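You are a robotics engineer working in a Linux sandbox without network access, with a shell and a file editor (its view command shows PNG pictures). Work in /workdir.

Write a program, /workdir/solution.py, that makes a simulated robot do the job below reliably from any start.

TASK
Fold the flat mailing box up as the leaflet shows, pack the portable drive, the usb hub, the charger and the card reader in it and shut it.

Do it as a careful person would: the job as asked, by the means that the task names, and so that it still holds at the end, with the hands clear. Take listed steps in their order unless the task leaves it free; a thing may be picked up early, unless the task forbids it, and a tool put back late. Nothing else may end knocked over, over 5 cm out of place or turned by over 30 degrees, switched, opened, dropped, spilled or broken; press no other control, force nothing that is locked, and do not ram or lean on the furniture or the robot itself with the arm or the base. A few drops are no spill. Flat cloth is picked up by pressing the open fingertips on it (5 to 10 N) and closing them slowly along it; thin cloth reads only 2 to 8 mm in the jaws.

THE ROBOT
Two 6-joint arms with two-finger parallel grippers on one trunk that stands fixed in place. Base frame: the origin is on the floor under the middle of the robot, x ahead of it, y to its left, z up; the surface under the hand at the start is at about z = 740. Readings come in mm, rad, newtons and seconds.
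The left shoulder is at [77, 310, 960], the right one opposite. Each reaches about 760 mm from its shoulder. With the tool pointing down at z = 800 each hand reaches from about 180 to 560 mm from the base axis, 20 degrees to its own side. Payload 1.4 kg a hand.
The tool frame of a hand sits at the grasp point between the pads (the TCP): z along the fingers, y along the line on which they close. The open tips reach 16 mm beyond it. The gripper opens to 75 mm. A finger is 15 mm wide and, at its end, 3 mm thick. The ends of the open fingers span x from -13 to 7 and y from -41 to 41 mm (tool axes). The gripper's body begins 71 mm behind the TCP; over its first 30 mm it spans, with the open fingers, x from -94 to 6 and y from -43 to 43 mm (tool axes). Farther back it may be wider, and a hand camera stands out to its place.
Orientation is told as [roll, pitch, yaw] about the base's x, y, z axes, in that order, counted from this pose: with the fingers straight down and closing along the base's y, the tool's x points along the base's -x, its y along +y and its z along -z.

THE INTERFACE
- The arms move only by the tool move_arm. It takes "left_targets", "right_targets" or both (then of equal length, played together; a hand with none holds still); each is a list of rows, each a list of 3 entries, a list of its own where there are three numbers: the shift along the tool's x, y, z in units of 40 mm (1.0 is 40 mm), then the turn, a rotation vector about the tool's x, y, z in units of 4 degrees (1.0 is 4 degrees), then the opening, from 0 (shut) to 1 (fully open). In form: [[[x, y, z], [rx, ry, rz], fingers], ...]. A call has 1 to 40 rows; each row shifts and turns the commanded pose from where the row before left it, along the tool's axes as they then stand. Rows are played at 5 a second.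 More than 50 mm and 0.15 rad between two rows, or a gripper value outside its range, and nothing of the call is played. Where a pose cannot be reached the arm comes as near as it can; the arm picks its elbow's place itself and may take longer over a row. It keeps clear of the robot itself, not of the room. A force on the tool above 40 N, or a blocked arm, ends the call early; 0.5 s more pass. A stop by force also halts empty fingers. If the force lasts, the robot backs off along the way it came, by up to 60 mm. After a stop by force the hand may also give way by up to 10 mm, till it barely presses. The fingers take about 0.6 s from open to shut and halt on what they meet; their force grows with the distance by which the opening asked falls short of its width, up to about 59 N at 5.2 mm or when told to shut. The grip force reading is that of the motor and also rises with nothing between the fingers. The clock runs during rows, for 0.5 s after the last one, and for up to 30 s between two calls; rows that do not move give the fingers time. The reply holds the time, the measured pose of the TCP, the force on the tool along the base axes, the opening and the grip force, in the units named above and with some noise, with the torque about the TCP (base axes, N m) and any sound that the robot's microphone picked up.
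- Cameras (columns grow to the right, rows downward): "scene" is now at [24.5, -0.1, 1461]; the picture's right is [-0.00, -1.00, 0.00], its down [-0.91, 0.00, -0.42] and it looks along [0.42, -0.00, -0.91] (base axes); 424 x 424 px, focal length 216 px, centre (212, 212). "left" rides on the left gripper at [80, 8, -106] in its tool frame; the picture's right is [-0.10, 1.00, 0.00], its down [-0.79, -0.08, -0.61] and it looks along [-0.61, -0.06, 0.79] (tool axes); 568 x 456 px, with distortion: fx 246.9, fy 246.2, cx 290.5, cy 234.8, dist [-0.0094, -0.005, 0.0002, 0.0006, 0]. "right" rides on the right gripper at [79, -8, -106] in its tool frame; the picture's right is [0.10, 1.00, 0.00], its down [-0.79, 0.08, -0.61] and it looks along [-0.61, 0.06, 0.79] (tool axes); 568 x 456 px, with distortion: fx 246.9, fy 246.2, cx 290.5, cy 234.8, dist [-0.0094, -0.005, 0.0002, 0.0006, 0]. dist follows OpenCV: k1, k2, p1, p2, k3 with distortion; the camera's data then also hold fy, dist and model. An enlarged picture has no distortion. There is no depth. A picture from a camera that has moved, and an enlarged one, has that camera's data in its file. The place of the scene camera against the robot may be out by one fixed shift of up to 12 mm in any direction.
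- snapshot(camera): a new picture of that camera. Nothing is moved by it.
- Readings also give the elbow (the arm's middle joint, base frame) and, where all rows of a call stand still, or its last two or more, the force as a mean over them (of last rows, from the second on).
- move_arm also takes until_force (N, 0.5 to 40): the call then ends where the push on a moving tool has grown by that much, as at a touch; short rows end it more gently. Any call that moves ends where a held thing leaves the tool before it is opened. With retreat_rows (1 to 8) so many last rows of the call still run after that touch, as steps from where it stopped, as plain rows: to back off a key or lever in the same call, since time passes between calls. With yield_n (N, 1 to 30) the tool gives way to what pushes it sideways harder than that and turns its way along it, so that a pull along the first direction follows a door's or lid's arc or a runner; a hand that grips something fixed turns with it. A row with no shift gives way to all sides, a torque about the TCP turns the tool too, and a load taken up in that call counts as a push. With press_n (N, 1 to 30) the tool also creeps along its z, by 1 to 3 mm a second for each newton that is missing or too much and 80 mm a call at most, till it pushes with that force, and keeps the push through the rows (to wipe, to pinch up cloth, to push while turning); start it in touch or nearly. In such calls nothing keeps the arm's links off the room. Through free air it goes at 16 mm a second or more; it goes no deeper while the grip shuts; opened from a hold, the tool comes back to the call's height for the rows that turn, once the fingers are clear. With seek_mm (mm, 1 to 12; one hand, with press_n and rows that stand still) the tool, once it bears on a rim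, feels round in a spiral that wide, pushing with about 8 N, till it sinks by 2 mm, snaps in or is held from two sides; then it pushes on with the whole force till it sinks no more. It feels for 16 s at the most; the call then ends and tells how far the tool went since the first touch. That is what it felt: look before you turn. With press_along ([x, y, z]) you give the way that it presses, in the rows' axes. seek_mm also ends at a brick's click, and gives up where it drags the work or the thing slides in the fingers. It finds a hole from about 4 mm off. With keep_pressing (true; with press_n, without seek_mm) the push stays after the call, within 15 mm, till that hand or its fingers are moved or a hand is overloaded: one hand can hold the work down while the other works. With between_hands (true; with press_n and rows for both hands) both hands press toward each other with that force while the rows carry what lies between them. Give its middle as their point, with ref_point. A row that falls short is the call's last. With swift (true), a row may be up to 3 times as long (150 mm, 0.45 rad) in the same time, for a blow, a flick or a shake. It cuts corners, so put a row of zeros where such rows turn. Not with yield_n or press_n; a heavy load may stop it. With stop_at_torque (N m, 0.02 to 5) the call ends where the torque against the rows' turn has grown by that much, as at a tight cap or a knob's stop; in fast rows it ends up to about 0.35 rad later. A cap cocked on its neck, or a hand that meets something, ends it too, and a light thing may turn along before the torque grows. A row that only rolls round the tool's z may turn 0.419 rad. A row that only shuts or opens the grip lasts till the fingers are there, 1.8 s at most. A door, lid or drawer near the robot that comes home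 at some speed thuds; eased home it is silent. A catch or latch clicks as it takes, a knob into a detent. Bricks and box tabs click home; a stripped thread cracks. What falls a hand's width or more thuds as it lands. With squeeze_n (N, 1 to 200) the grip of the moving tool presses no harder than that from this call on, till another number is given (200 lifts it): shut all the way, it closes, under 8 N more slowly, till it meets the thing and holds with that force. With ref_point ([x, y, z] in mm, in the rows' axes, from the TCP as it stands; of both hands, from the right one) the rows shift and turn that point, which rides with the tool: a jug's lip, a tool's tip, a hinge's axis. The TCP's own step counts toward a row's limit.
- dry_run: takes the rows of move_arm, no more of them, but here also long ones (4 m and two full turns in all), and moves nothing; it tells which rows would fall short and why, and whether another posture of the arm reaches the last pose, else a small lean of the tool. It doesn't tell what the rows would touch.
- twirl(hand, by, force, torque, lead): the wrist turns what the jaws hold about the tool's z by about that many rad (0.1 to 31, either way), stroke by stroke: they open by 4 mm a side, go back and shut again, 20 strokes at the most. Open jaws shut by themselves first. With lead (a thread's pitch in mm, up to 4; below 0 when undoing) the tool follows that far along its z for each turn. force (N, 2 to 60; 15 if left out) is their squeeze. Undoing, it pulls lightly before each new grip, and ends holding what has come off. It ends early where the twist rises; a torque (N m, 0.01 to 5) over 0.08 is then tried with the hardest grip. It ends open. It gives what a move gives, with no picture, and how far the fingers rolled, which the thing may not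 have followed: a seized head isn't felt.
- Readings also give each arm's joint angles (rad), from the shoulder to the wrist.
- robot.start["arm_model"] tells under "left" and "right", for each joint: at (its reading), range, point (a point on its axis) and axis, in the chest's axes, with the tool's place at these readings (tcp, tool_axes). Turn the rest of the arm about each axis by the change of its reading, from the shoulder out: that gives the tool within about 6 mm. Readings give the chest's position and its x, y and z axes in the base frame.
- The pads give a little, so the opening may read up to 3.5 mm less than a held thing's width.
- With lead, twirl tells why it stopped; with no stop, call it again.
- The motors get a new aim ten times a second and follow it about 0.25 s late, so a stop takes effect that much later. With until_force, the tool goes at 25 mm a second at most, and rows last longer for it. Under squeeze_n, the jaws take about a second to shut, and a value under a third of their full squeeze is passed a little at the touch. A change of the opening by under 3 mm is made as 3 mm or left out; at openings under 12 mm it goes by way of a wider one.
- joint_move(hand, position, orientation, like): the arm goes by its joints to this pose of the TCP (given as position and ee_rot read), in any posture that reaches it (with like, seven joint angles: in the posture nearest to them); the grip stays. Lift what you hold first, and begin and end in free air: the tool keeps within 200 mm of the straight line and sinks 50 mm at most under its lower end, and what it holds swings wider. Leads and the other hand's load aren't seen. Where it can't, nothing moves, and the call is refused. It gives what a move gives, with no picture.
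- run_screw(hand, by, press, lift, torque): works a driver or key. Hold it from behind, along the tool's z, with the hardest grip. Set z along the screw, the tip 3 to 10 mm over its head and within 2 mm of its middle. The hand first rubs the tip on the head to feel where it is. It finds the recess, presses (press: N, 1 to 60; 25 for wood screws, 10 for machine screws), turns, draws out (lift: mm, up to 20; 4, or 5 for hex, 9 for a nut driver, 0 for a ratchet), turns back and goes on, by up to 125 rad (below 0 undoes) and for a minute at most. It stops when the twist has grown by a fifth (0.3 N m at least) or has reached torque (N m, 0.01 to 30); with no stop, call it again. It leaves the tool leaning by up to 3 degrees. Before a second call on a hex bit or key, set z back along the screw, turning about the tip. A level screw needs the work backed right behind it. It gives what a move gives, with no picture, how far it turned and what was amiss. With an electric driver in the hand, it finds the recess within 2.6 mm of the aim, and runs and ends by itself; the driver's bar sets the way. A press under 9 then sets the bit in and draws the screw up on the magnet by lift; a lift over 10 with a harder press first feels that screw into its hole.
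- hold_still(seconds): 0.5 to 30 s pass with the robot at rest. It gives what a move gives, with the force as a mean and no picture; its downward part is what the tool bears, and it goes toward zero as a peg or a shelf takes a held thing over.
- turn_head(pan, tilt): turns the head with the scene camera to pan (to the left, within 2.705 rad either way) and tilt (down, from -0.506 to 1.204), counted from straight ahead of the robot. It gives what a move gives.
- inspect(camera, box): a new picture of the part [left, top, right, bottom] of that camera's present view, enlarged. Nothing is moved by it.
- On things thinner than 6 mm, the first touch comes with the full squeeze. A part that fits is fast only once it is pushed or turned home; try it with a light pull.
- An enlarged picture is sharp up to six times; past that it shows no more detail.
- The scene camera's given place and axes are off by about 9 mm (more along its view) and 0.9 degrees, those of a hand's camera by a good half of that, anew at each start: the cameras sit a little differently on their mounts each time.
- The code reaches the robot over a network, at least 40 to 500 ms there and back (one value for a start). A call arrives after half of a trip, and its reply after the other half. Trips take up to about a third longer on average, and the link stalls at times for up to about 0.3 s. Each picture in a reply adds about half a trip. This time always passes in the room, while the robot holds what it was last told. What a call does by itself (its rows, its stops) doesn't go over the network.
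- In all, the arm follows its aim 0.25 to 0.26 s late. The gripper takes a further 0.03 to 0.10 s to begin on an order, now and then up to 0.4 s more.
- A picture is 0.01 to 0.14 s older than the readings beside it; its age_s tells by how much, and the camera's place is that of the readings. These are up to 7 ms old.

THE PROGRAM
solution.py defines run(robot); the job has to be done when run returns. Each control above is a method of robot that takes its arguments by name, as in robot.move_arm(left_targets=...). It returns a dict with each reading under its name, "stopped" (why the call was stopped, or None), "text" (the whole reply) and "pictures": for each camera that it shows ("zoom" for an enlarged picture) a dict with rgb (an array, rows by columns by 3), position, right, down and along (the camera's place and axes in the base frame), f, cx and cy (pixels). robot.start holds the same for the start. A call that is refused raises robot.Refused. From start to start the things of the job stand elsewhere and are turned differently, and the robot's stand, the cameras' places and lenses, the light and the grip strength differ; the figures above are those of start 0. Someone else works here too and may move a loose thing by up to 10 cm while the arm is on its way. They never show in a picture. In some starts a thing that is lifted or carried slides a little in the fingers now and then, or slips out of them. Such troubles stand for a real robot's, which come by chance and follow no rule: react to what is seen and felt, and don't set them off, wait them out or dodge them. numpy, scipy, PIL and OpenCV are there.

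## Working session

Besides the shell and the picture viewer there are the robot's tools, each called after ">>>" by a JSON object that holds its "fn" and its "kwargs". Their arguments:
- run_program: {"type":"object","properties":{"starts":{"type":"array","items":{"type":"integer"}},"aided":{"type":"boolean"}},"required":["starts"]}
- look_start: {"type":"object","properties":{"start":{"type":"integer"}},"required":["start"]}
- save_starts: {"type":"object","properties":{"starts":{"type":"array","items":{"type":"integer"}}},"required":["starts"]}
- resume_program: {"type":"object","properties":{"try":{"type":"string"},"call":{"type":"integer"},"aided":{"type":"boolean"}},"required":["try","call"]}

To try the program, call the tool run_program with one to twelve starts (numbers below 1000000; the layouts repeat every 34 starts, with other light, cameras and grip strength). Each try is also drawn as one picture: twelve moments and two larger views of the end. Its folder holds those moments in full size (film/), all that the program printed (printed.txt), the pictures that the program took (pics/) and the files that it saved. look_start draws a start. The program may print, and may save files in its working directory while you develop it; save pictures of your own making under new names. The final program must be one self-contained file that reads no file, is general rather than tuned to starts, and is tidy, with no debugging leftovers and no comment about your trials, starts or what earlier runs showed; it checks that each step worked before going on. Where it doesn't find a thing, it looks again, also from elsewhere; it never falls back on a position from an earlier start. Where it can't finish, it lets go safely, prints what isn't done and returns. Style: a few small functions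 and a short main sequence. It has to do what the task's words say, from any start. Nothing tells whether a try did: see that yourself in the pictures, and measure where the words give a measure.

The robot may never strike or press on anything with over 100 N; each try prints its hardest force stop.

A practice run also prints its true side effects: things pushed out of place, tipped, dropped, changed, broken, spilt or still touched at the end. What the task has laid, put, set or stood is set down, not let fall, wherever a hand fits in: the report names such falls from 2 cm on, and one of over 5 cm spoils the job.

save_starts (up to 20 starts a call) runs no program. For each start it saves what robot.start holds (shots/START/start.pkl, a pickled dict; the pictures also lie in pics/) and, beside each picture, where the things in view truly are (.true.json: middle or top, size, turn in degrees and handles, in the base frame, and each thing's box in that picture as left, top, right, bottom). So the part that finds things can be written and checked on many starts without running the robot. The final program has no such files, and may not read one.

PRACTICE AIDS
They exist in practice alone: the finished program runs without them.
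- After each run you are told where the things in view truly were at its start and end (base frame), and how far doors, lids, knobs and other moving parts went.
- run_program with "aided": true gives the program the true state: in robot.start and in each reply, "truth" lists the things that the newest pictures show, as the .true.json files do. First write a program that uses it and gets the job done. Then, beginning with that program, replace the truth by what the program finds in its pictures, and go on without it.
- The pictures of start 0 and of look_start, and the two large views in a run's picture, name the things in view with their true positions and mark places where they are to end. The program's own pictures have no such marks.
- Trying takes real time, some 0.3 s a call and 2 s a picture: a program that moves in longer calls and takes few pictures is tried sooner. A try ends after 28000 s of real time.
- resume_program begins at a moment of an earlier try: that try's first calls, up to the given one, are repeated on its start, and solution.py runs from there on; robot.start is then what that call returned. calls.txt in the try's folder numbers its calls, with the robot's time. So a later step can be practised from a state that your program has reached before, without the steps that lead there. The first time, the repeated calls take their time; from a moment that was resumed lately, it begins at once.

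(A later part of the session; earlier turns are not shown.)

```bash
cd /workdir; cat src/e_calibrate.py src/f_hold.py src/j_main.py
```

```text
# ------------------------------------------------------------------------------------ calibration
# The flat blank is a pattern of known shape. The scene camera and both hand cameras are matched to
# its outline, which ties the arms, the cameras and the table together.

def find_edges(view, pixels, normals, reach):
    """How far along each normal the card ends, and how clear that edge is."""
    steps = np.arange(-reach - 4, reach + 4.01, 0.5)
    lines, across = pixels[:, None] + normals[:, None] * steps[:, None], normals[:, None, ::-1] * [1, -1]
    hue = np.mean([sample(view.colour[..., 0], lines + across * k) for k in (-1.5, 0, 1.5)], 0)
    drop = convolve1d(np.nan_to_num(hue), np.r_[-np.ones(6), 0, np.ones(6)] / 6, axis=1)
    light = sample(view.light, lines, 0)
    even = minimum_filter1d(light, 15) > np.maximum(0.6 * maximum_filter1d(light, 15), 45)
    drop = np.where(even & (abs(steps) <= reach) & (drop < 0.2), drop, 0)
    best = np.clip(np.argmax(drop * (1 - 0.3 * (steps / reach) ** 2), 1), 1, len(steps) - 2)
    before, peak, after = (drop[np.arange(len(pixels)), best + k] for k in (-1, 0, 1))
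    between = np.clip((before - after) / 2 / np.minimum(before - 2 * peak + after, -1e-9), -1, 1)
    return steps[best] + 0.5 * between * ((before > 0) & (after > 0)), peak


@dataclass
class Edges:
    """Points of the blank's outline, the pixels where a view shows them and the edge's normals there."""
    view: View
    points: np.ndarray
    pixels: np.ndarray
    normals: np.ndarray

    def misses(self, camera, points=None):
        shown = self.view.project(self.points if points is None else points, camera)
        return ((shown - self.pixels) * self.normals).sum(1)

    def only(self, keep):
        return Edges(self.view, self.points[keep], self.pixels[keep], self.normals[keep])


def match_blank(view, place, reaches):
    """Move a view's camera till the blank's outline lies on the picture's edges; give those edges."""
    points, outward = blank_outline(place)
    (at, axes), change = view.camera, np.zeros(6)

    def camera(change):
        return at + change[:3], rot(change[3:], 0.3) @ axes

    for reach in reaches:
        pixels = view.project(points)
        normals = (view.project(points + np.cross(UP, outward)) - pixels)[:, ::-1] * [1, -1]
        normals /= np.linalg.norm(normals, axis=1)[:, None] + 1e-9
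        normals *= np.sign(((view.project(points + outward) - pixels) * normals).sum(1))[:, None]
        offsets, clearness = find_edges(view, pixels, normals, reach)
        edges = Edges(view, points, pixels + normals * offsets[:, None], normals).only(clearness > 0.055)
        change = least_squares(lambda x: np.r_[edges.misses(camera(x)), x / 30], change,
                               loss='cauchy', f_scale=max(0.7, reach / 5)).x
        view.camera = camera(change)
    near = abs(edges.misses(view.camera)) < 1.2
    return edges.only(near) if near.sum() > max(90, 0.8 * len(near)) else None


def point_camera(view, place):
    """Turn a view's camera, by up to 13 degrees, till the blank's outline lies near the card's edges."""
    points, outward = (part[::3] for part in blank_outline(place))
    lit = cv2.erode(view.light, np.ones((5, 5))) > 50
    hue = np.where(lit, cv2.GaussianBlur(view.colour[..., 0], (0, 0), 2), np.nan)

    def score(camera):
        inner, outer = (sample(hue, view.project(points + k * outward, camera)) for k in (-9, 9))
        return np.where(inner - outer < 0.2, np.clip(inner - outer, -0.05, 0.1), 0).sum()

    turns = itertools.product(np.arange(-13, 13.1, 1.3), np.arange(-13, 13.1, 1.3), range(-9, 10, 3))
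    view.camera = max(((view.camera[0], view.camera[1] @ rot(turn)) for turn in turns), key=score)


def finger_end(side):
    return vec(6, 38.6 * side, 16)


def find_fingertip(view, mount, side):
    """The pixel where an open finger ends in its own camera's picture, or nan."""
    guess, root = (view.project(finger_end(side) + vec(0, 2.2 * side, -24) * k, mount) for k in (0, 1))
    along = (guess - root) / norm(guess - root)
    across = vec(-along[1], along[0])
    s, t = np.meshgrid(np.arange(-45, 28, 0.25), np.arange(-30, 30, 0.25), indexing='ij')
    red = cv2.GaussianBlur(np.float32(view.picture['rgb'][..., 0]), (0, 0), 0.5)
    patch = sample(red, guess + s[..., None] * along + t[..., None] * across)
    dark, bright = np.percentile(patch[:40], 15), np.median(patch[-100:])
    labels = cv2.connectedComponents(np.uint8(patch < (dark + bright) / 2))[1]
    finger = labels == np.bincount(labels[0], minlength=2)[1:].argmax() + 1
    width = finger.sum(1)
    end = np.nonzero(width >= 8)[0].max(initial=0)
    if bright < 1.7 * dark or not 40 <= end <= len(width) - 8 or width[end - 20] > 50 or width[end - 39] > 70:
        return vec(np.nan, np.nan)
    rows = slice(end - 14, end - 4)
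    return guess + along * s[end, 0] + across * t[rows][finger[rows]].mean()


def fit_arm(arm, sights):
    """Find the errors of an arm that explain what its camera saw: the blank, and its own fingertips."""
    view, loads = sights[0][1].view, [arm.load(joints) for joints, _, _ in sights]
    tips = [tips for _, _, tips in sights if np.isfinite(tips).all()]

    def misses(errors):
        parts = [errors / ERROR_SIZE]
        for (joints, edges, _), load in zip(sights, loads):
            parts.append(edges.misses(arm.true_camera(joints, errors, load)) * 4.5 / len(edges.points) ** 0.5)
        if tips:
            ends = view.project(np.array([finger_end(side) for side in HANDS]), arm.true_mount(errors))
            parts.append((ends - np.median(tips, 0)).ravel() / 0.15)
        return np.concatenate(parts)

    fit = least_squares(misses, arm.errors, x_scale=ERROR_SIZE, max_nfev=12)
    arm.errors = fit.x
    return np.sqrt(2 * fit.cost / len(sights))


def viewing_poses(arm, place, chance):
    """Joint angles of varied poses over the table from which the hand's camera sees much of the blank."""
    points, poses = blank_outline(place)[0], []
    while len(poses) < 22:
        p = chance.uniform((290, -120, TABLE + 85), (500, 120, TABLE + 140))
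        yaw, pitch, roll = chance.uniform((-110, -25, -30), (110, 30, 30))
        axes = tool(0, pitch, yaw - 30 * arm.side) @ rot(U, roll)
        camera = p + axes @ arm.mount[0]
        x, y, z = ((points - camera) @ axes @ arm.mount[1]).T
        in_sight = np.sum((abs(x) < z) & (y < 0.25 * z) & (y > -0.85 * z))
        if (in_sight >= (170 if poses else 220) and camera[0] > 220 and (p + axes @ WRIST)[0] < 560
                and arm.can(Aim(p, axes, 75, at=np.zeros(3)), 0.2)):
            poses.append(arm.joints(p, axes))
    return poses[:1] + sorted(poses[1:], key=lambda joints: joints[5])


def calibrate_arm(rig, side, chance):
    arm, sights = rig.arms[side], []
    arm.errors = np.zeros(len(ERROR_SIZE))
    for joints in viewing_poses(arm, rig.box.place, chance):
        rig.swing_joints({side: (joints, 75)})
        view = rig.hand_view(side)
        if len(sights) < 2:
            point_camera(view, rig.box.place)
        edges = match_blank(view, rig.box.place, (20, 12, 6, 3))
        if edges:
            sights.append((rig.joints(side), edges, [find_fingertip(view, arm.mount, k) for k in HANDS]))
            if len(sights) < 5:
                fit_arm(arm, sights)
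    return len(sights) >= 14 and fit_arm(arm, sights) < 12


def locate_blank(rig):
    """Find the blank with the scene camera, turning the head if it has to."""
    for pan, tilt in ((0, 1.0), (0, 1.1), (0.2, 1.0), (-0.2, 1.0)):
        rig.robot.turn_head(pan=pan, tilt=tilt)
        view = rig.scene_view()
        place, score = search_table(from_above(view, card_map(view)), np.array(mirrored(BLANK)), range(-60, 61, 2))
        view, rig.box = rig.scene_view(blank_outline(place)[0]), Box(place)
        rig.box.fit(view)
        at, axes = view.camera
        if score > 0.4 and match_blank(view, rig.box.place, (10, 6, 3)):
            rig.scene_fix = view.camera[0] - at, view.camera[1] @ axes.T
            return
    raise GiveUp('finding the flat box')


def calibrate(rig):
    """Calibrate the scene camera and each arm; an arm is done again if the blank moved meanwhile."""
    locate_blank(rig)
    rig.look()
    chance = np.random.default_rng(2)
    for side in HANDS:
        for _ in range(3):
            before, good = rig.box.place, calibrate_arm(rig, side, chance)
            rig.look()
            if good and norm(rig.box.place - before) < 2:
                break
        else:
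            raise GiveUp(f'calibrating the {HANDS[side]} arm')
    middles = {arm: arm.joints(vec(360, 0, TABLE + 40), DOWN) for arm in rig.arms.values()}
    shift = np.mean([arm.chain(j)[0] - arm.true_pose(j)[0] for arm, j in middles.items()], 0) * [1, 1, 0]
    for arm in rig.arms.values():
        arm.errors[6:9] += shift
    rig.scene_fix = rig.scene_fix[0] + shift, rig.scene_fix[1]
    rig.box.place = rig.box.place + shift


# ------------------------------------------------------------------------------------ holding the box

SIDE_WALL = 101.6
RIM = 46.3


def leaning(side, lean, pitch, turn=0):
    """Axes of a hand that leans out to its own side, for a box that is turned by -turn."""
    return rot(UP, turn) @ tool(side * lean, pitch)


def reach_over(rig, side, point, force, lean, pitch, turn=0):
    """Bring the shut fingers over a point, tilted otherwise if need be; give the aim that presses on it."""
    tilts = [leaning(side, *tilt, turn) for more in range(0, 21, 2)
             for tilt in ((lean + more, pitch - more), (lean, pitch + more))]
    corners = [TIP + np.clip(-10 * axes[2], -1, 1) * [7, 2.5, 0] for axes in tilts]
    aim = rig.first_reachable(side, [Aim(point, axes, 0, -force * UP, at) for axes, at in zip(tilts, corners)])
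    rig.swing({side: aim.but(p=(*aim.p[:2], 64), F=NO_FORCE)})
    return aim


def hold_down(rig, side, *how):
    aim = reach_over(rig, side, *how)
    rig.move(side, aim.but(p=aim.p + 9 * UP, F=NO_FORCE))
    rig.move(side, aim.but(F=NO_FORCE), aim, step=10, force_step=4)


def lift_off(rig, side):
    rig.move(side, dict(F=NO_FORCE), vec(*rig.aim(side).p[:2], 80), force_step=5)


def come_down(rig, side, aim, height=50):
    rig.swing({side: aim.shifted(height * UP)})
    rig.move(side, aim, slack=10)


def touch_table(rig, side, aim, slide):
    """Set the shut fingers on the table and draw them a little along it; tell the height felt."""
    come_down(rig, side, aim.shifted(10 * UP), 60)
    rig.move(side, aim.p + 6 * UP, aim.p, dict(F=-4 * UP), aim.p + slide, step=2.5, force_step=1.4)
    return rig.tip(side)[2]


def wall_axes(side, angle):
    """The way up a side wall, and the way square to it into the box."""
    c, s = cos_sin(angle)
    return vec(0, side * c, s), vec(0, -side * s, c)


def side_grip(side, u=0, angle=84):
    return Aim(vec(u, side * SIDE_WALL, CARD / 2) + 22 * wall_axes(side, angle)[0], leaning(side, 90 - angle, -8), 38)


FRONT_GRIP = Aim((-68, -15, 28), tool(-24, yaw=90), 34)


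def grip_wall(rig, side, aim, force=0):
    come_down(rig, side, aim)
    rig.move(side, dict(g=0))
    if not 1 < rig.opening(side) < 12:
        raise Trouble('the fingers missed the wall')
    rig.move(side, dict(F=-force * UP))


def release_wall(rig, side):
    rig.move(side, dict(F=NO_FORCE), *[dict(g=30)] * 3, rig.aim(side).p + 55 * UP)


def way_between(places):
    """Places of the box in small steps."""
    counts = [int(max(norm((b - a)[:2]) / 12, abs(b - a)[2] / 4.5)) + 2 for a, b in zip(places, places[1:])]
    return np.concatenate([np.linspace(a, b, n)[1:] for a, b, n in zip(places, places[1:], counts)])


def slide_box(rig, *goals):
    """Take the box by a wall that stands and slide it over the table."""
    way = way_between([rig.box.place, *map(np.array, goals)])
    grips = [(RIGHT, FRONT_GRIP)] if is_rolled(rig.box) else []
    grips += [(side, side_grip(side, u)) for u in (0, -30, 30) for side in HANDS if side_is_up(rig.box, side)]
    for side, grip in grips:
        if rig.can(side, grip, grip.shifted(50 * UP)) and all(rig.arms[side].can(grip.out_of(x)) for x in way):
            grip_wall(rig, side, grip)
            rig.play({side: rig.arms[side].commands([grip.but(g=0).out_of(place) for place in way])})
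            rig.box.place = way[-1]
            release_wall(rig, side)
            return
    raise Trouble('no hand can slide the box')


# ------------------------------------------------------------------------------------ the job

ROOMY, TURNING, TURNED = vec(345, -10, 0), vec(345, 25, -45), vec(380, 60, -90)


def ensure(rig, what, is_done, act, unknown=(), tries=4):
    """Do a step and look at its result; do it again if it did not work."""
    for _ in range(tries):
        if not is_done():
            attempt(rig, what, act, unknown)
    if not is_done():
        raise GiveUp(what)


def keep_at(rig, *way):
    def is_there():
        return norm((rig.box.place - way[-1])[:2]) < 12 and abs(rig.box.place[2] - way[-1][2]) < 5
    ensure(rig, 'sliding the box into place', is_there, lambda: slide_box(rig, *way))


def fold_tray(rig, first, work):
    """Steps 1 to 6 of the leaflet."""
    box, folds = rig.box, rig.box.folds
    for side in (first, -first):
        clear_way(rig, first, work)
        ensure(rig, 'folding the side walls up', lambda: side_is_up(box, side), lambda: fold_side(rig, side),
               [('side', side), ('front ear', side), ('back ear', side)])
        clear_way(rig, first, work)
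        keep_at(rig, work)
    for side in HANDS:
        ears = [('front ear', side), ('back ear', side)]
        ensure(rig, 'folding the ears in', lambda: all(ear_is_in(box, *ear) for ear in ears),
               lambda: fold_ears(rig, side), [*ears, ('side', side)])
        keep_at(rig, work)
    ensure(rig, 'folding the front wall up', lambda: folds['front'] > 36,
           lambda: raise_front(rig) if rig.can(RIGHT, BESIDE_FRONT) else slide_box(rig, prying_place(rig, work)),
           ['front'], tries=7)
    keep_at(rig, work)
    ensure(rig, 'rolling the inner wall over', lambda: is_rolled(box), lambda: roll_front(rig), ['front'])
    clear_way(rig, first, work)
    ensure(rig, 'folding the back wall up', lambda: folds['back'] > 28, lambda: raise_back(rig), ['back', 'lid'])


def shut_box(rig):
    """Steps 7 and 8 of the leaflet."""
    folds = rig.box.folds
    keep_at(rig, ROOMY)
    ensure(rig, 'laying the lid back', lambda: folds['back'] < 22, lambda: lay_lid_back(rig), ['back', 'lid'])
    for side in HANDS:
        ensure(rig, 'folding the lid wings', lambda: folds['wing', side] > 86, lambda: fold_wing(rig, side),
               [('wing', side), 'back'])
    keep_at(rig, TURNING, TURNED)
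    ensure(rig, 'folding the tuck flap', lambda: folds['tuck'] > 36, lambda: fold_tuck(rig), ['tuck', 'back'])
    ensure(rig, 'shutting the lid', lambda: folds['back'] + folds['lid'] > 167, lambda: shut_lid(rig),
           ['back', 'lid'])


def run(robot):
    rig = Rig(robot)
    try:
        calibrate(rig)
        fold_tray(rig, *choose_work(rig))
        pack(rig)
        shut_box(rig)
        print('The box is folded, packed and shut.')
    except (GiveUp, Trouble, robot.Refused) as reason:
        print(f'Not done: {reason}, and the steps after it.')
        rig.let_go()
```

```bash
cd /workdir; cat src/g_tray.py src/i_lid.py
```

```text
# ------------------------------------------------------------------------------------ steps 2 to 6
# Card springs back by about half of what it is folded, so every crease is folded well past its goal.

def side_is_up(box, side):
    return box.folds['side', side] > 68


def pry_side(rig, side, height):
    """Push on a flat side wall's cut edge and lift it by friction, so that a finger fits under it."""
    inward, held = -side * V, rig.aim(-side).F

    def edge(angle, push, lift):
        up, normal = wall_axes(side, angle)
        return dict(p=vec(0, side * SIDE_WALL, height) + 45 * up, F=lift * normal - push * up)

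    rig.move_both({side: [edge(0, 13, -3)], -side: [dict(F=held - 6.5 * inward)]}, force_step=2)
    rig.move(side, edge(0, 13, 0), edge(10, 13, 3), *[edge(angle, 13, 5) for angle in (20, 30, 40, 48)],
             step=1.5, force_step=1, slack=99)
    rig.move_both({side: [edge(35, 3, 1), dict(p=(0, side * 155, 20), F=NO_FORCE)], -side: [dict(F=held)]},
                  step=8, force_step=3)


def fold_side(rig, side):
    """One hand holds the base down; the other gets under the side wall and folds it right over."""
    def under(angle, force, radius=36, inwards=0):
        up, normal = wall_axes(side, angle)
        return dict(p=vec(0, side * (SIDE_WALL + 2 * up[2]), CARD / 2 - 3 * normal[2]) + radius * up,
                    F=force * normal - inwards * up)

    hold_down(rig, -side, (0, -side * 58, CARD), 22, 15, -10)
    finger = Aim((0, side * 155, 0), leaning(side, -2, 0), at=(0, -2 * side, 16))
    height = touch_table(rig, side, finger, -side * 8 * V)
    if rig.box.folds['side', side] < 20:
        pry_side(rig, side, height)
    low = rig.first_reachable(side, (finger.but(p=(0, side * 155, height + 2 + pitch / 10), R=leaning(side, 30, pitch))
                                     for pitch in range(0, 26, 5)))
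    rig.move(side, low, dict(p=low.p - side * 10 * V, F=-side * 3 * V), step=6)
    rig.move(side, under(20, 4, 41, 4), under(30, 4, 40, 4), under(45, 5, 38, 2), under(60, 5),
             dict(under(70, 4), R=leaning(side, 20, 0)), step=5)
    rig.move(side, *[under(angle, 4) for angle in range(80, 131, 10)], under(140, 8), under(150, 15),
             under(164, 22), step=8)
    rig.move(side, under(130, 2), under(110, 0), (0, side * 110, 70), step=12, force_step=4)
    lift_off(rig, -side)
    rig.box.folds |= {('side', side): 83, ('front ear', side): -36, ('back ear', side): -36}


def turn_ear(rig, side, end, start, flipped=False):
    """Take an ear between the nearly shut fingers and turn it as far as the wrist goes; tell where it rests."""
    up, inward = wall_axes(side, 82)
    axis, crease = np.cross(end * U, inward), vec(68.2 * end, side * SIDE_WALL, CARD / 2) + 26 * up
    radius, pitch = (35, -18) if flipped else (35, -10) if end > 0 else (47, 0)

    def fork(angle, opening, force=0, ahead=0):
        axes = tool(side * 8, pitch * np.clip((110 - angle) / 70, 0, 1), 180 * flipped)
        return Aim(crease + rot(axis, angle) @ U * end * radius + inward * np.clip(angle / 10 - 10, 0, 5),
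                   rot(axis, angle + ahead) @ axes, opening, force * rot(axis, angle) @ inward, (3, 0, 16))

    def loose(angle, opening):
        return rig.first_reachable(side, (fork(angle, opening, 0, ahead) for ahead in range(0, 33, 3)), 45)

    come_down(rig, side, loose(start, 36 if flipped else 48), 45)
    angles = [angle for angle in np.arange(start + 25, 161, 5) if rig.can(side, fork(angle, 6, 1.5))]
    if not angles:
        raise Trouble('the wrist cannot turn the ear')
    rig.move(side, loose(start + 5, 24), loose(start + 12, 12), loose(start + 20, 6), turn=7)
    rig.move(side, *[fork(angle, 6, 1.5) for angle in angles], turn=7)
    rest = 0.57 * (angles[-1] - 10)
    rig.move(side, *[loose(angle, 6) for angle in np.linspace(angles[-1], rest, 6)], dict(g=30),
             loose(rest, 30).shifted(45 * UP), turn=8)
    return rest


def pinch_back_ear(rig, side):
    """Pinch a back ear flat against its side wall."""
    up, inward = wall_axes(side, 85)

    def jaws(angle, outside, shut=False):
        c, s = cos_sin(angle)
        gap = 34 * s + outside + CARD
        return Aim(vec(68.2 + 34 * c, side * SIDE_WALL, CARD / 2) + 24 * up + inward * (gap / 2 - outside - 1.3),
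                   leaning(side, 5, -8), 0 if shut else gap, at=(6.5, 0, 16))

    come_down(rig, side, jaws(55, 12), 40)
    rig.move(side, jaws(70, 10), jaws(90, 8), jaws(110, 5), jaws(130, 2), jaws(145, 0), jaws(160, 0),
             *[jaws(175, 0, True)] * 4, step=8)
    rig.move(side, jaws(160, 2), jaws(145, 3), *[jaws(angle, 4) for angle in (130, 110, 90, 75)], step=10)
    rig.move(side, rig.aim(side).p + 45 * UP)


def ear_is_in(box, name, side):
    return box.folds[name, side] > 70


def fold_ears(rig, side):
    """One hand holds the box by its wall; the other folds the ears of the opposite wall in."""
    folds = rig.box.folds
    grip_wall(rig, -side, side_grip(-side, 10), 3)
    if not ear_is_in(rig.box, 'back ear', side):
        if folds['back ear', side] < 60:
            turn_ear(rig, side, 1, max(folds['back ear', side] - 5, -22))
        pinch_back_ear(rig, side)
        folds['back ear', side] = 90
    if not ear_is_in(rig.box, 'front ear', side):
        if folds['front ear', side] < 28:
            folds['front ear', side] = turn_ear(rig, side, -1, max(folds['front ear', side] - 5, -22))
        folds['front ear', side] = turn_ear(rig, side, -1, folds['front ear', side], flipped=True)
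    release_wall(rig, -side)


def on_flap(end, first, second, radius, v=0, hinge=48):
    """A point of the front (-1) or back (1) panels, bent at the base and at a second crease; the normal there."""
    (c1, s1), (c2, s2), beyond = cos_sin(first), cos_sin(first + second), radius - hinge
    return vec(end * (71.6 + hinge * c1 + beyond * c2), v, CARD / 2 + hinge * s1 + beyond * s2), vec(-end * s2, 0, c2)


BESIDE_FRONT = Aim((-155.6, -106, 0), leaning(RIGHT, 4, 9), 0, -7 * UP, (0, 2, 16))


def prying_place(rig, work):
    """The work place, turned till the right hand gets beside the front panels with room to the robot's body."""
    places = [work + (0, -1.5 * turn, turn) for turn in range(0, 36, 5)]
    return next((x for x in places if rig.arms[RIGHT].can(BESIDE_FRONT.out_of(x - (5, 0, 2)))), places[-1])


def raise_front(rig):
    """Push sideways on the front panels' cut edge and lift them by friction till the wall is upright."""
    def edge(front, top, push, lift=0, out=0):
        point, normal = on_flap(-1, front, top, 84, -97 - out)
        return dict(p=point + (height + contact - CARD / 2) * UP, F=push * V + lift * normal)

    hold_down(rig, LEFT, (-25, 30, CARD), 24, 22, 5)
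    held = rig.aim(LEFT).F
    height = touch_table(rig, RIGHT, BESIDE_FRONT.but(F=NO_FORCE), 5 * V)
    contact = max(0, -1.5 - height)
    first = dict(edge(0, 0, 16, -3), at=(0, 2, 16 - contact))
    rig.move_both({RIGHT: [first], LEFT: [dict(F=held - 10 * V)]}, force_step=2, slack=120)
    rig.move(RIGHT, edge(0, 0, 16, 1), edge(3, 0, 16, 3), edge(10, 0, 16, 3.5), step=2.5, force_step=0.7, slack=120)
    for front, top in ((25, 0), (40, 0), (55, 3), (70, 6), (83, 10)):
        rig.move(RIGHT, edge(front, top, 16 - top / 5, 3.5 + top / 18), step=5, force_step=0.7, slack=120)
        if rig.tip(RIGHT)[1] > -66:
            break
    back = [edge(0.8 * front, 5, 6, 1), edge(0.6 * front, 4, 0, 0, 3), edge(0.6 * front, 4, 0, 0, 18)]
    rig.move_both({RIGHT: back, LEFT: [dict(F=held)]}, step=10, force_step=3)
    lift_off(rig, RIGHT)
    lift_off(rig, LEFT)
    rig.box.folds['front'] = 45


def is_rolled(box):
    return box.folds['front'] > 72 and box.folds['top'] + box.folds['inner'] > 150


def on_inner_wall(front, bend, opening, force=NO_FORCE):
    point, normal = on_flap(-1, front, bend, 87, -70)
    return Aim(point - 2.8 * normal, tool(yaw=90), opening, force, (0, -opening / 2 - 1.5, 16))


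def lead_inner_wall(rig, most):
    """Lead the inner wall round the top of the front wall, unless that takes over so many N."""
    top, force, goal = vec(-69, -70, RIM), 4, None
    for _ in range(20):
        u, _, z = rig.tip(RIGHT) - top
        angle = (np.degrees(np.arctan2(u, z)) + 90) % 360 - 90
        rig.box.folds |= dict(front=52, top=min(angle / 2, 40), inner=max(angle - 85, 0))
        if goal:
            force = np.clip(force + (goal - angle - 3) * 0.2, 4, 12)
        if angle > 142 or (angle < 100 and force > most):
            break
        goal = angle + 12
        c, s = cos_sin(goal)
        c2, s2 = cos_sin(max(angle + 6 + np.interp(angle, [60, 110], [8, 0]), 45))
        radius = np.interp(goal, [90, 130, 175], [37, 36, 34])
        rig.move(RIGHT, dict(p=top + radius * vec(s, 0, c), F=force * vec(c2, 0, -s2)), step=4)
    return angle > 142


def roll_inner_wall(rig):
    """With open jaws astride the front wall, roll the inner wall into the box.

    Where the ears get pushed in and prop it up, the hand eases off so that they spring back.
    """
    folds = rig.box.folds
    front, bend = min(folds['front'], 62), folds['top'] + folds['inner']
    opening, off = (50, 12 * UP) if bend > 70 else (0, -16 * U)
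    come_down(rig, RIGHT, on_inner_wall(front, bend, opening).shifted(off), 40)
    rig.move(RIGHT, on_inner_wall(front + 10, bend, opening, (1, 0, -opening / 25)), step=6)
    for most in (7, 9, 11, 12):
        rig.move(RIGHT, on_inner_wall(76, bend + 5, max(opening, 30), (2, 0, -bend / 30)),
                 on_inner_wall(86, bend + 12, 50, (2.5, 0, -0.5 - min(bend / 16, 4))), step=6)
        if lead_inner_wall(rig, most):
            return
        bend = folds['top'] + folds['inner']
        rig.move(RIGHT, on_inner_wall(84, bend + 15, 50, (1.5, 0, -2)), on_inner_wall(62, bend, 30), step=8)
    raise Trouble('the inner wall does not come down')


def squeeze_double_wall(rig):
    rig.move(RIGHT, dict(p=(-46, -70, 7), F=(-2.5, 0, -5)), dict(p=(-46, -70, 6), F=(-5, 0, 0)), step=3)
    for opening in (40, 32):
        rig.move(RIGHT, dict(p=(-46, -70, 6), g=opening, at=(0, -opening / 2 - 1.5, 16)), step=3)
    for _ in range(3):
        middle = -73 + min(rig.opening(RIGHT), 24) / 2
        rig.move(RIGHT, dict(p=(middle, -70, 7), g=0, at=TIP, F=NO_FORCE), step=3, squeeze_n=200)
    rig.box.folds |= dict(top=52, inner=62)


def roll_front(rig):
    """One hand rolls the inner wall over and squeezes it upright; the other presses till its tabs click."""
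    rig.clicks = 0
    hold_down(rig, LEFT, (42, 12, CARD), 24, 27, 0)
    roll_inner_wall(rig)
    squeeze_double_wall(rig)
    rig.move(LEFT, dict(F=NO_FORCE), (30, 58, 12), (22, 115, 80), force_step=5)
    hold_down(rig, LEFT, (-67, 77, RIM + 4), 28, 28, 5)
    for tries, squeeze in enumerate((20, 12, 8) + (200, 20, 12, 8, 4) * 2):
        if tries < 3 or rig.clicks < 2:
            rig.move(RIGHT, dict(F=-5 * UP), dict(F=-15 * UP), squeeze_n=squeeze)
    rig.move_both({RIGHT: [dict(F=NO_FORCE)], LEFT: [dict(F=NO_FORCE), (-67, 90, 90)]}, force_step=5)
    rig.park(LEFT)
    rig.move(RIGHT, *[dict(g=19)] * 3, squeeze_n=200)
    rig.move(RIGHT, *[dict(g=45 if rig.clicks else 75)] * 3, rig.aim(RIGHT).p + 70 * UP)
    if rig.clicks:
        walls = ['front', 'top', 'inner', *itertools.product(('side', 'front ear'), HANDS)]
        rig.box.folds |= dict.fromkeys(walls, 90)


def raise_back(rig):
    """One hand tips the tray, so that a finger of the other gets under the lid and lifts the back wall."""
    beside = rig.first_reachable(RIGHT, (Aim((176.6, -150, 8), leaning(RIGHT, 45, -pitch))
                                         for pitch in range(5, 30, 4)))

    def under(angle, force, behind):
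        point, normal = on_flap(1, angle, min(angle / 3, 6), 105, -110, 45)
        return beside.but(p=point - behind * normal, F=force * normal)

    grip_wall(rig, LEFT, side_grip(LEFT, -30, 90))
    grip = rig.aim(LEFT)
    rig.move(LEFT, dict(p=grip.p + 34 * UP, F=0.6 * UP))
    come_down(rig, RIGHT, beside, 60)
    rig.move(RIGHT, beside.shifted(38 * V), step=10)
    rig.move_both({LEFT: [grip, dict(F=-8 * UP)], RIGHT: [under(8, 1.5, 0)]}, step=6)
    rig.move(RIGHT, *[under(angle, 2.4, np.interp(angle, [0, 45, 90], [18, 16, 8]))
                      for angle in range(17, 99, 9)], step=10)
    rig.move(RIGHT, under(80, 1.5, 16), under(60, 0.5, 16), under(45, 0, 16), under(32, 0, 16),
             under(32, 0, 16).shifted(-48 * V), step=15)
    release_wall(rig, LEFT)
    rig.box.folds |= dict(back=38, lid=2)


# ------------------------------------------------------------------------------------ steps 7 and 8

LID_HINGE = vec(71.6, 0, 46.6)


def lay_lid_back(rig):
    """Hold the tray by its front wall and press the lid down, so that its flaps can be folded on the table."""
    def on_lid(angle, force, above=0):
        point, normal = on_flap(1, angle, 0, 115, -70)
        return Aim(point + (CARD / 2 + above) * normal, leaning(RIGHT, 15, -25), 0, -force * normal)

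    now = rig.box.folds['back'] + 0.6 * rig.box.folds['lid']
    hold_down(rig, LEFT, (-68, 60, RIM + 1), 8, 20, 3)
    rig.swing({RIGHT: on_lid(now + 15, 0, 20)})
    rig.move(RIGHT, *[on_lid(angle, np.clip((now + 3 - angle) / 6, 0, 2.5)) for angle in np.arange(now + 6, 9, -10)],
             on_lid(4, 3), step=10)
    rig.move(RIGHT, on_lid(10, 0), on_lid(25, 0), on_lid(40, 0), step=15, force_step=4)
    lift_off(rig, LEFT)
    rig.box.folds |= dict(back=13, lid=0)


def sweep(rig, side, crease, inward, radius, axes, force, end):
    """Drive the fingertips round a crease from outside, with as much force as the card turns out to need."""
    goal = None
    for _ in range(18):
        off = rig.tip(side) - 0.8 * rig.aim(side).F * [1, 1, 0] - crease
        angle, distance = np.degrees(np.arctan2(off[2], -off @ inward)), np.hypot(off[2], off @ inward)
        if angle > end - 3:
            return
        if goal:
            force = np.clip(force + (goal - angle - 4) * 0.1, 3.5, 14)
        goal = min(angle + 18, end + 1)
        (c, s), (c2, s2) = cos_sin(goal), cos_sin(max(angle + 9, 45))
        push = force * (s2 * inward + c2 * UP) + np.clip((radius - distance) * 0.3, -2, 2) * (s2 * UP - c2 * inward)
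        rig.move(side, dict(p=crease + radius * (s * UP - c * inward) + 0.8 * push * [1, 1, 0], F=push, R=axes(goal)),
                 step=6, force_step=4, slack=40)
    raise Trouble('the flap does not fold')


def fold_flap(rig, side, name, crease, holder, pitch, force, end, turn=0):
    """Slip a finger under a flap of the lid, press the lid on the table and sweep the flap up and over."""
    inward, folded = rot(UP, turn) @ V * -side, rig.box.folds[name] > 20

    def axes(angle):
        return leaning(side, np.interp(angle, [40, 110], [45, 25]), pitch, turn)

    hold = reach_over(rig, -side, *holder, turn)
    beside = Aim(crease - 52 * inward + 3 * UP, axes(0), at=(3, 0, 16))
    low = crease + (touch_table(rig, side, beside, NO_FORCE) + 1.5) * UP
    rig.move(side, dict(p=low - 50 * inward, F=NO_FORCE), low - 30 * inward, step=8, force_step=4)
    rig.move(-side, hold.but(p=hold.p + 30 * UP, F=NO_FORCE))
    rig.move_both({-side: [hold.but(F=-3 * UP)], side: [dict(F=(0.7 * inward + 1.5 * UP) * (not folded))]},
                  step=5, force_step=4)
    rig.move_both({-side: [hold], side: [dict(F=(2 * inward + 3 * UP) * (not folded))]}, force_step=4)
    crease = crease + inward * np.clip((rig.tip(-side) - hold.p) @ inward * 0.7, -5, 5)
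    if folded:
        c, s = cos_sin(min(rig.box.folds[name], end) - 12)
        rig.move(side, dict(p=crease + 27 * (s * UP - c * inward), F=1.5 * inward + UP), step=6)
    sweep(rig, side, crease + UP * CARD / 2, inward, 27.5, axes, force - 1.5 * folded, end)
    if end > 110:
        rig.move(side, dict(p=crease + 27 * inward + 7 * UP, F=-22 * UP), step=4, force_step=3)
        away = [dict(p=crease + 23 * inward + 18 * UP, F=-3 * UP), dict(p=crease + 8 * inward + 32 * UP, F=NO_FORCE),
                crease - 8 * inward + 70 * UP]
    else:
        away = [dict(p=crease - 22 * inward + 20 * UP, F=NO_FORCE), crease - 45 * inward + 22 * UP,
                crease - 55 * inward + 70 * UP]
    rig.move(side, *away, step=12, force_step=5)
    lift_off(rig, -side)
    rig.box.folds[name] = 0.6 * (160 if end > 110 else end)


def fold_wing(rig, side):
    fold_flap(rig, side, ('wing', side), vec(190, 97 * side, 0), ((180, -45 * side, 2), 15, 20, -28), -16, 6, 140)


def fold_tuck(rig):
    """The tuck is folded only half way: its spring is what later holds the lid shut."""
    fold_flap(rig, RIGHT, 'tuck', vec(251, 0, 0), ((183, 0, 2), 21, 35, -5), -5, 7.5, 80, turn=90)


def behind_lid(angle, force, behind=0, radius=118, lean=45):
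    """The right fingertips on the lid's outer face; the angle counts the back wall's fold and the lid's."""
    back = np.interp(angle, [0, 20, 98], [0, 14, 90])
    point, normal = on_flap(1, back, angle - back, 45.3 + radius, 0, 45.3)
    return Aim(point - (CARD / 2 + behind) * normal, leaning(RIGHT, lean, -5, 90), 0, force * normal, (3, 0, 16))


def astride_tuck(slope, tuck, share=1):
    """One left finger on the lid, which slopes up by so much, and the other on the tuck."""
    (c, s), (c2, s2) = cos_sin(slope), cos_sin(tuck)
    along, down = vec(-c, 0, s), vec(-s, 0, -c)
    along_tuck, outward = c2 * along + s2 * down, s2 * along - c2 * down
    on_lid = LID_HINGE + 115 * along - 1.3 * down
    across = LID_HINGE + 134 * along + 27 * along_tuck + 1.3 * outward - on_lid
    push = share * 7.4 * np.clip((tuck - 52) / 50, 0, 1)
    force = share * max(0.3, (0.28 - push * (0.027 + 0.134 * c2)) / 0.115) * down - push * outward
    y = across / norm(across)
    z = y * y[2] - UP
    axes = np.c_[np.cross(y, z) / norm(z), y, z / norm(z)]
    return Aim(on_lid + 0.8 * force * [1, 1, 0], axes, norm(across) - 1.5, force, (0, -norm(across) / 2 - 0.75, 16))


def behind_back_wall(force, out=0, height=35):
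    return Aim((73 + out - 0.8 * force, 0, height), leaning(RIGHT, 30, -5, 90), 0, -force * U, (0, 2.5, 16))


def swing_lid_over(rig):
    """The left hand holds the front wall down while the right brings the lid over the tray."""
    now = max(0, rig.box.folds['back'] + rig.box.folds['lid'] - 20)
    hold_down(rig, LEFT, (-68, 0, RIM + 1), 10, 35, -5, 90)
    beyond, under = (behind_lid(now, 0, -8 * (now < 5), radius) for radius in (179, 111))
    come_down(rig, RIGHT, beyond, 70)
    rig.move(RIGHT, under, step=15)
    rig.move(RIGHT, *[behind_lid(angle, np.interp(angle, [85, 100], [2, 2.8]), np.interp(angle, [0, 45, 70], [10, 5, 0]))
                      for angle in np.arange(now + 20, 121, 10)], behind_lid(120, 2.8), step=12)
    rig.move(RIGHT, behind_lid(130, 3, 0, 105, 40), behind_lid(140, 3.6, 0, 85, 40), behind_lid(150, 4, 0, 72, 40), step=8)
    rig.move(LEFT, dict(F=NO_FORCE), dict(p=(-105, 0, 64), at=TIP), (-125, 0, 125), force_step=5)


def shut_lid(rig):
    """The left hand takes the lid over and steers the tuck in, while the right keeps the box from sliding."""
    swing_lid_over(rig)
    over = astride_tuck(30, 50, 0)
    rig.move(LEFT, over.shifted(20 * UP), over.shifted(4 * UP))
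    rig.move_both({LEFT: [astride_tuck(29, 52, 0.5), astride_tuck(28, 54)],
                   RIGHT: [behind_lid(150, 2, 0, 72, 40), behind_lid(150, 0, 10, 72, 40)]})
    rig.move(RIGHT, (50, 0, 110), behind_back_wall(0, 15, 70), behind_back_wall(0, 8))
    ease = np.zeros(3)
    for slope, tuck in ((27, 65), (25, 78), (23, 90), (22, 101), (19, 101), (16, 101), (13, 97), (10, 92)):
        aim = astride_tuck(slope, tuck)
        rig.move_both({LEFT: [aim.but(F=aim.F + ease)], RIGHT: [behind_back_wall(aim.F[0] + ease[0])]},
                      step=4, force_step=1)
        lag = {side: rig.aim(side).p - rig.tip(side) for side in HANDS}
        ease = np.clip(ease + vec(0.15 * (lag[LEFT] - lag[RIGHT])[0], 0, 0.1 * lag[LEFT][2]), -2, 2)
    slack = aim.but(p=aim.p - 0.8 * aim.F * [1, 1, 0], F=-1.5 * UP)
    rig.move_both({LEFT: [slack], RIGHT: [behind_back_wall(0, 3)]}, step=4, force_step=2)
    rig.move(RIGHT, behind_back_wall(0, 15, 70), behind_lid(168, 0, 10, 85, 30), behind_lid(170, 3, 0, 85, 30))
    rig.move(LEFT, dict(F=NO_FORCE), slack.p + vec(-40, 0, 20), (-150, 0, 120))
    rig.move(RIGHT, behind_lid(175, 6, 0, 85, 30), behind_lid(180, 8, 0, 85, 30), dict(F=-12 * UP), step=6)
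    lift_off(rig, RIGHT)
    rig.box.folds |= dict(back=88, lid=92, tuck=85)
```

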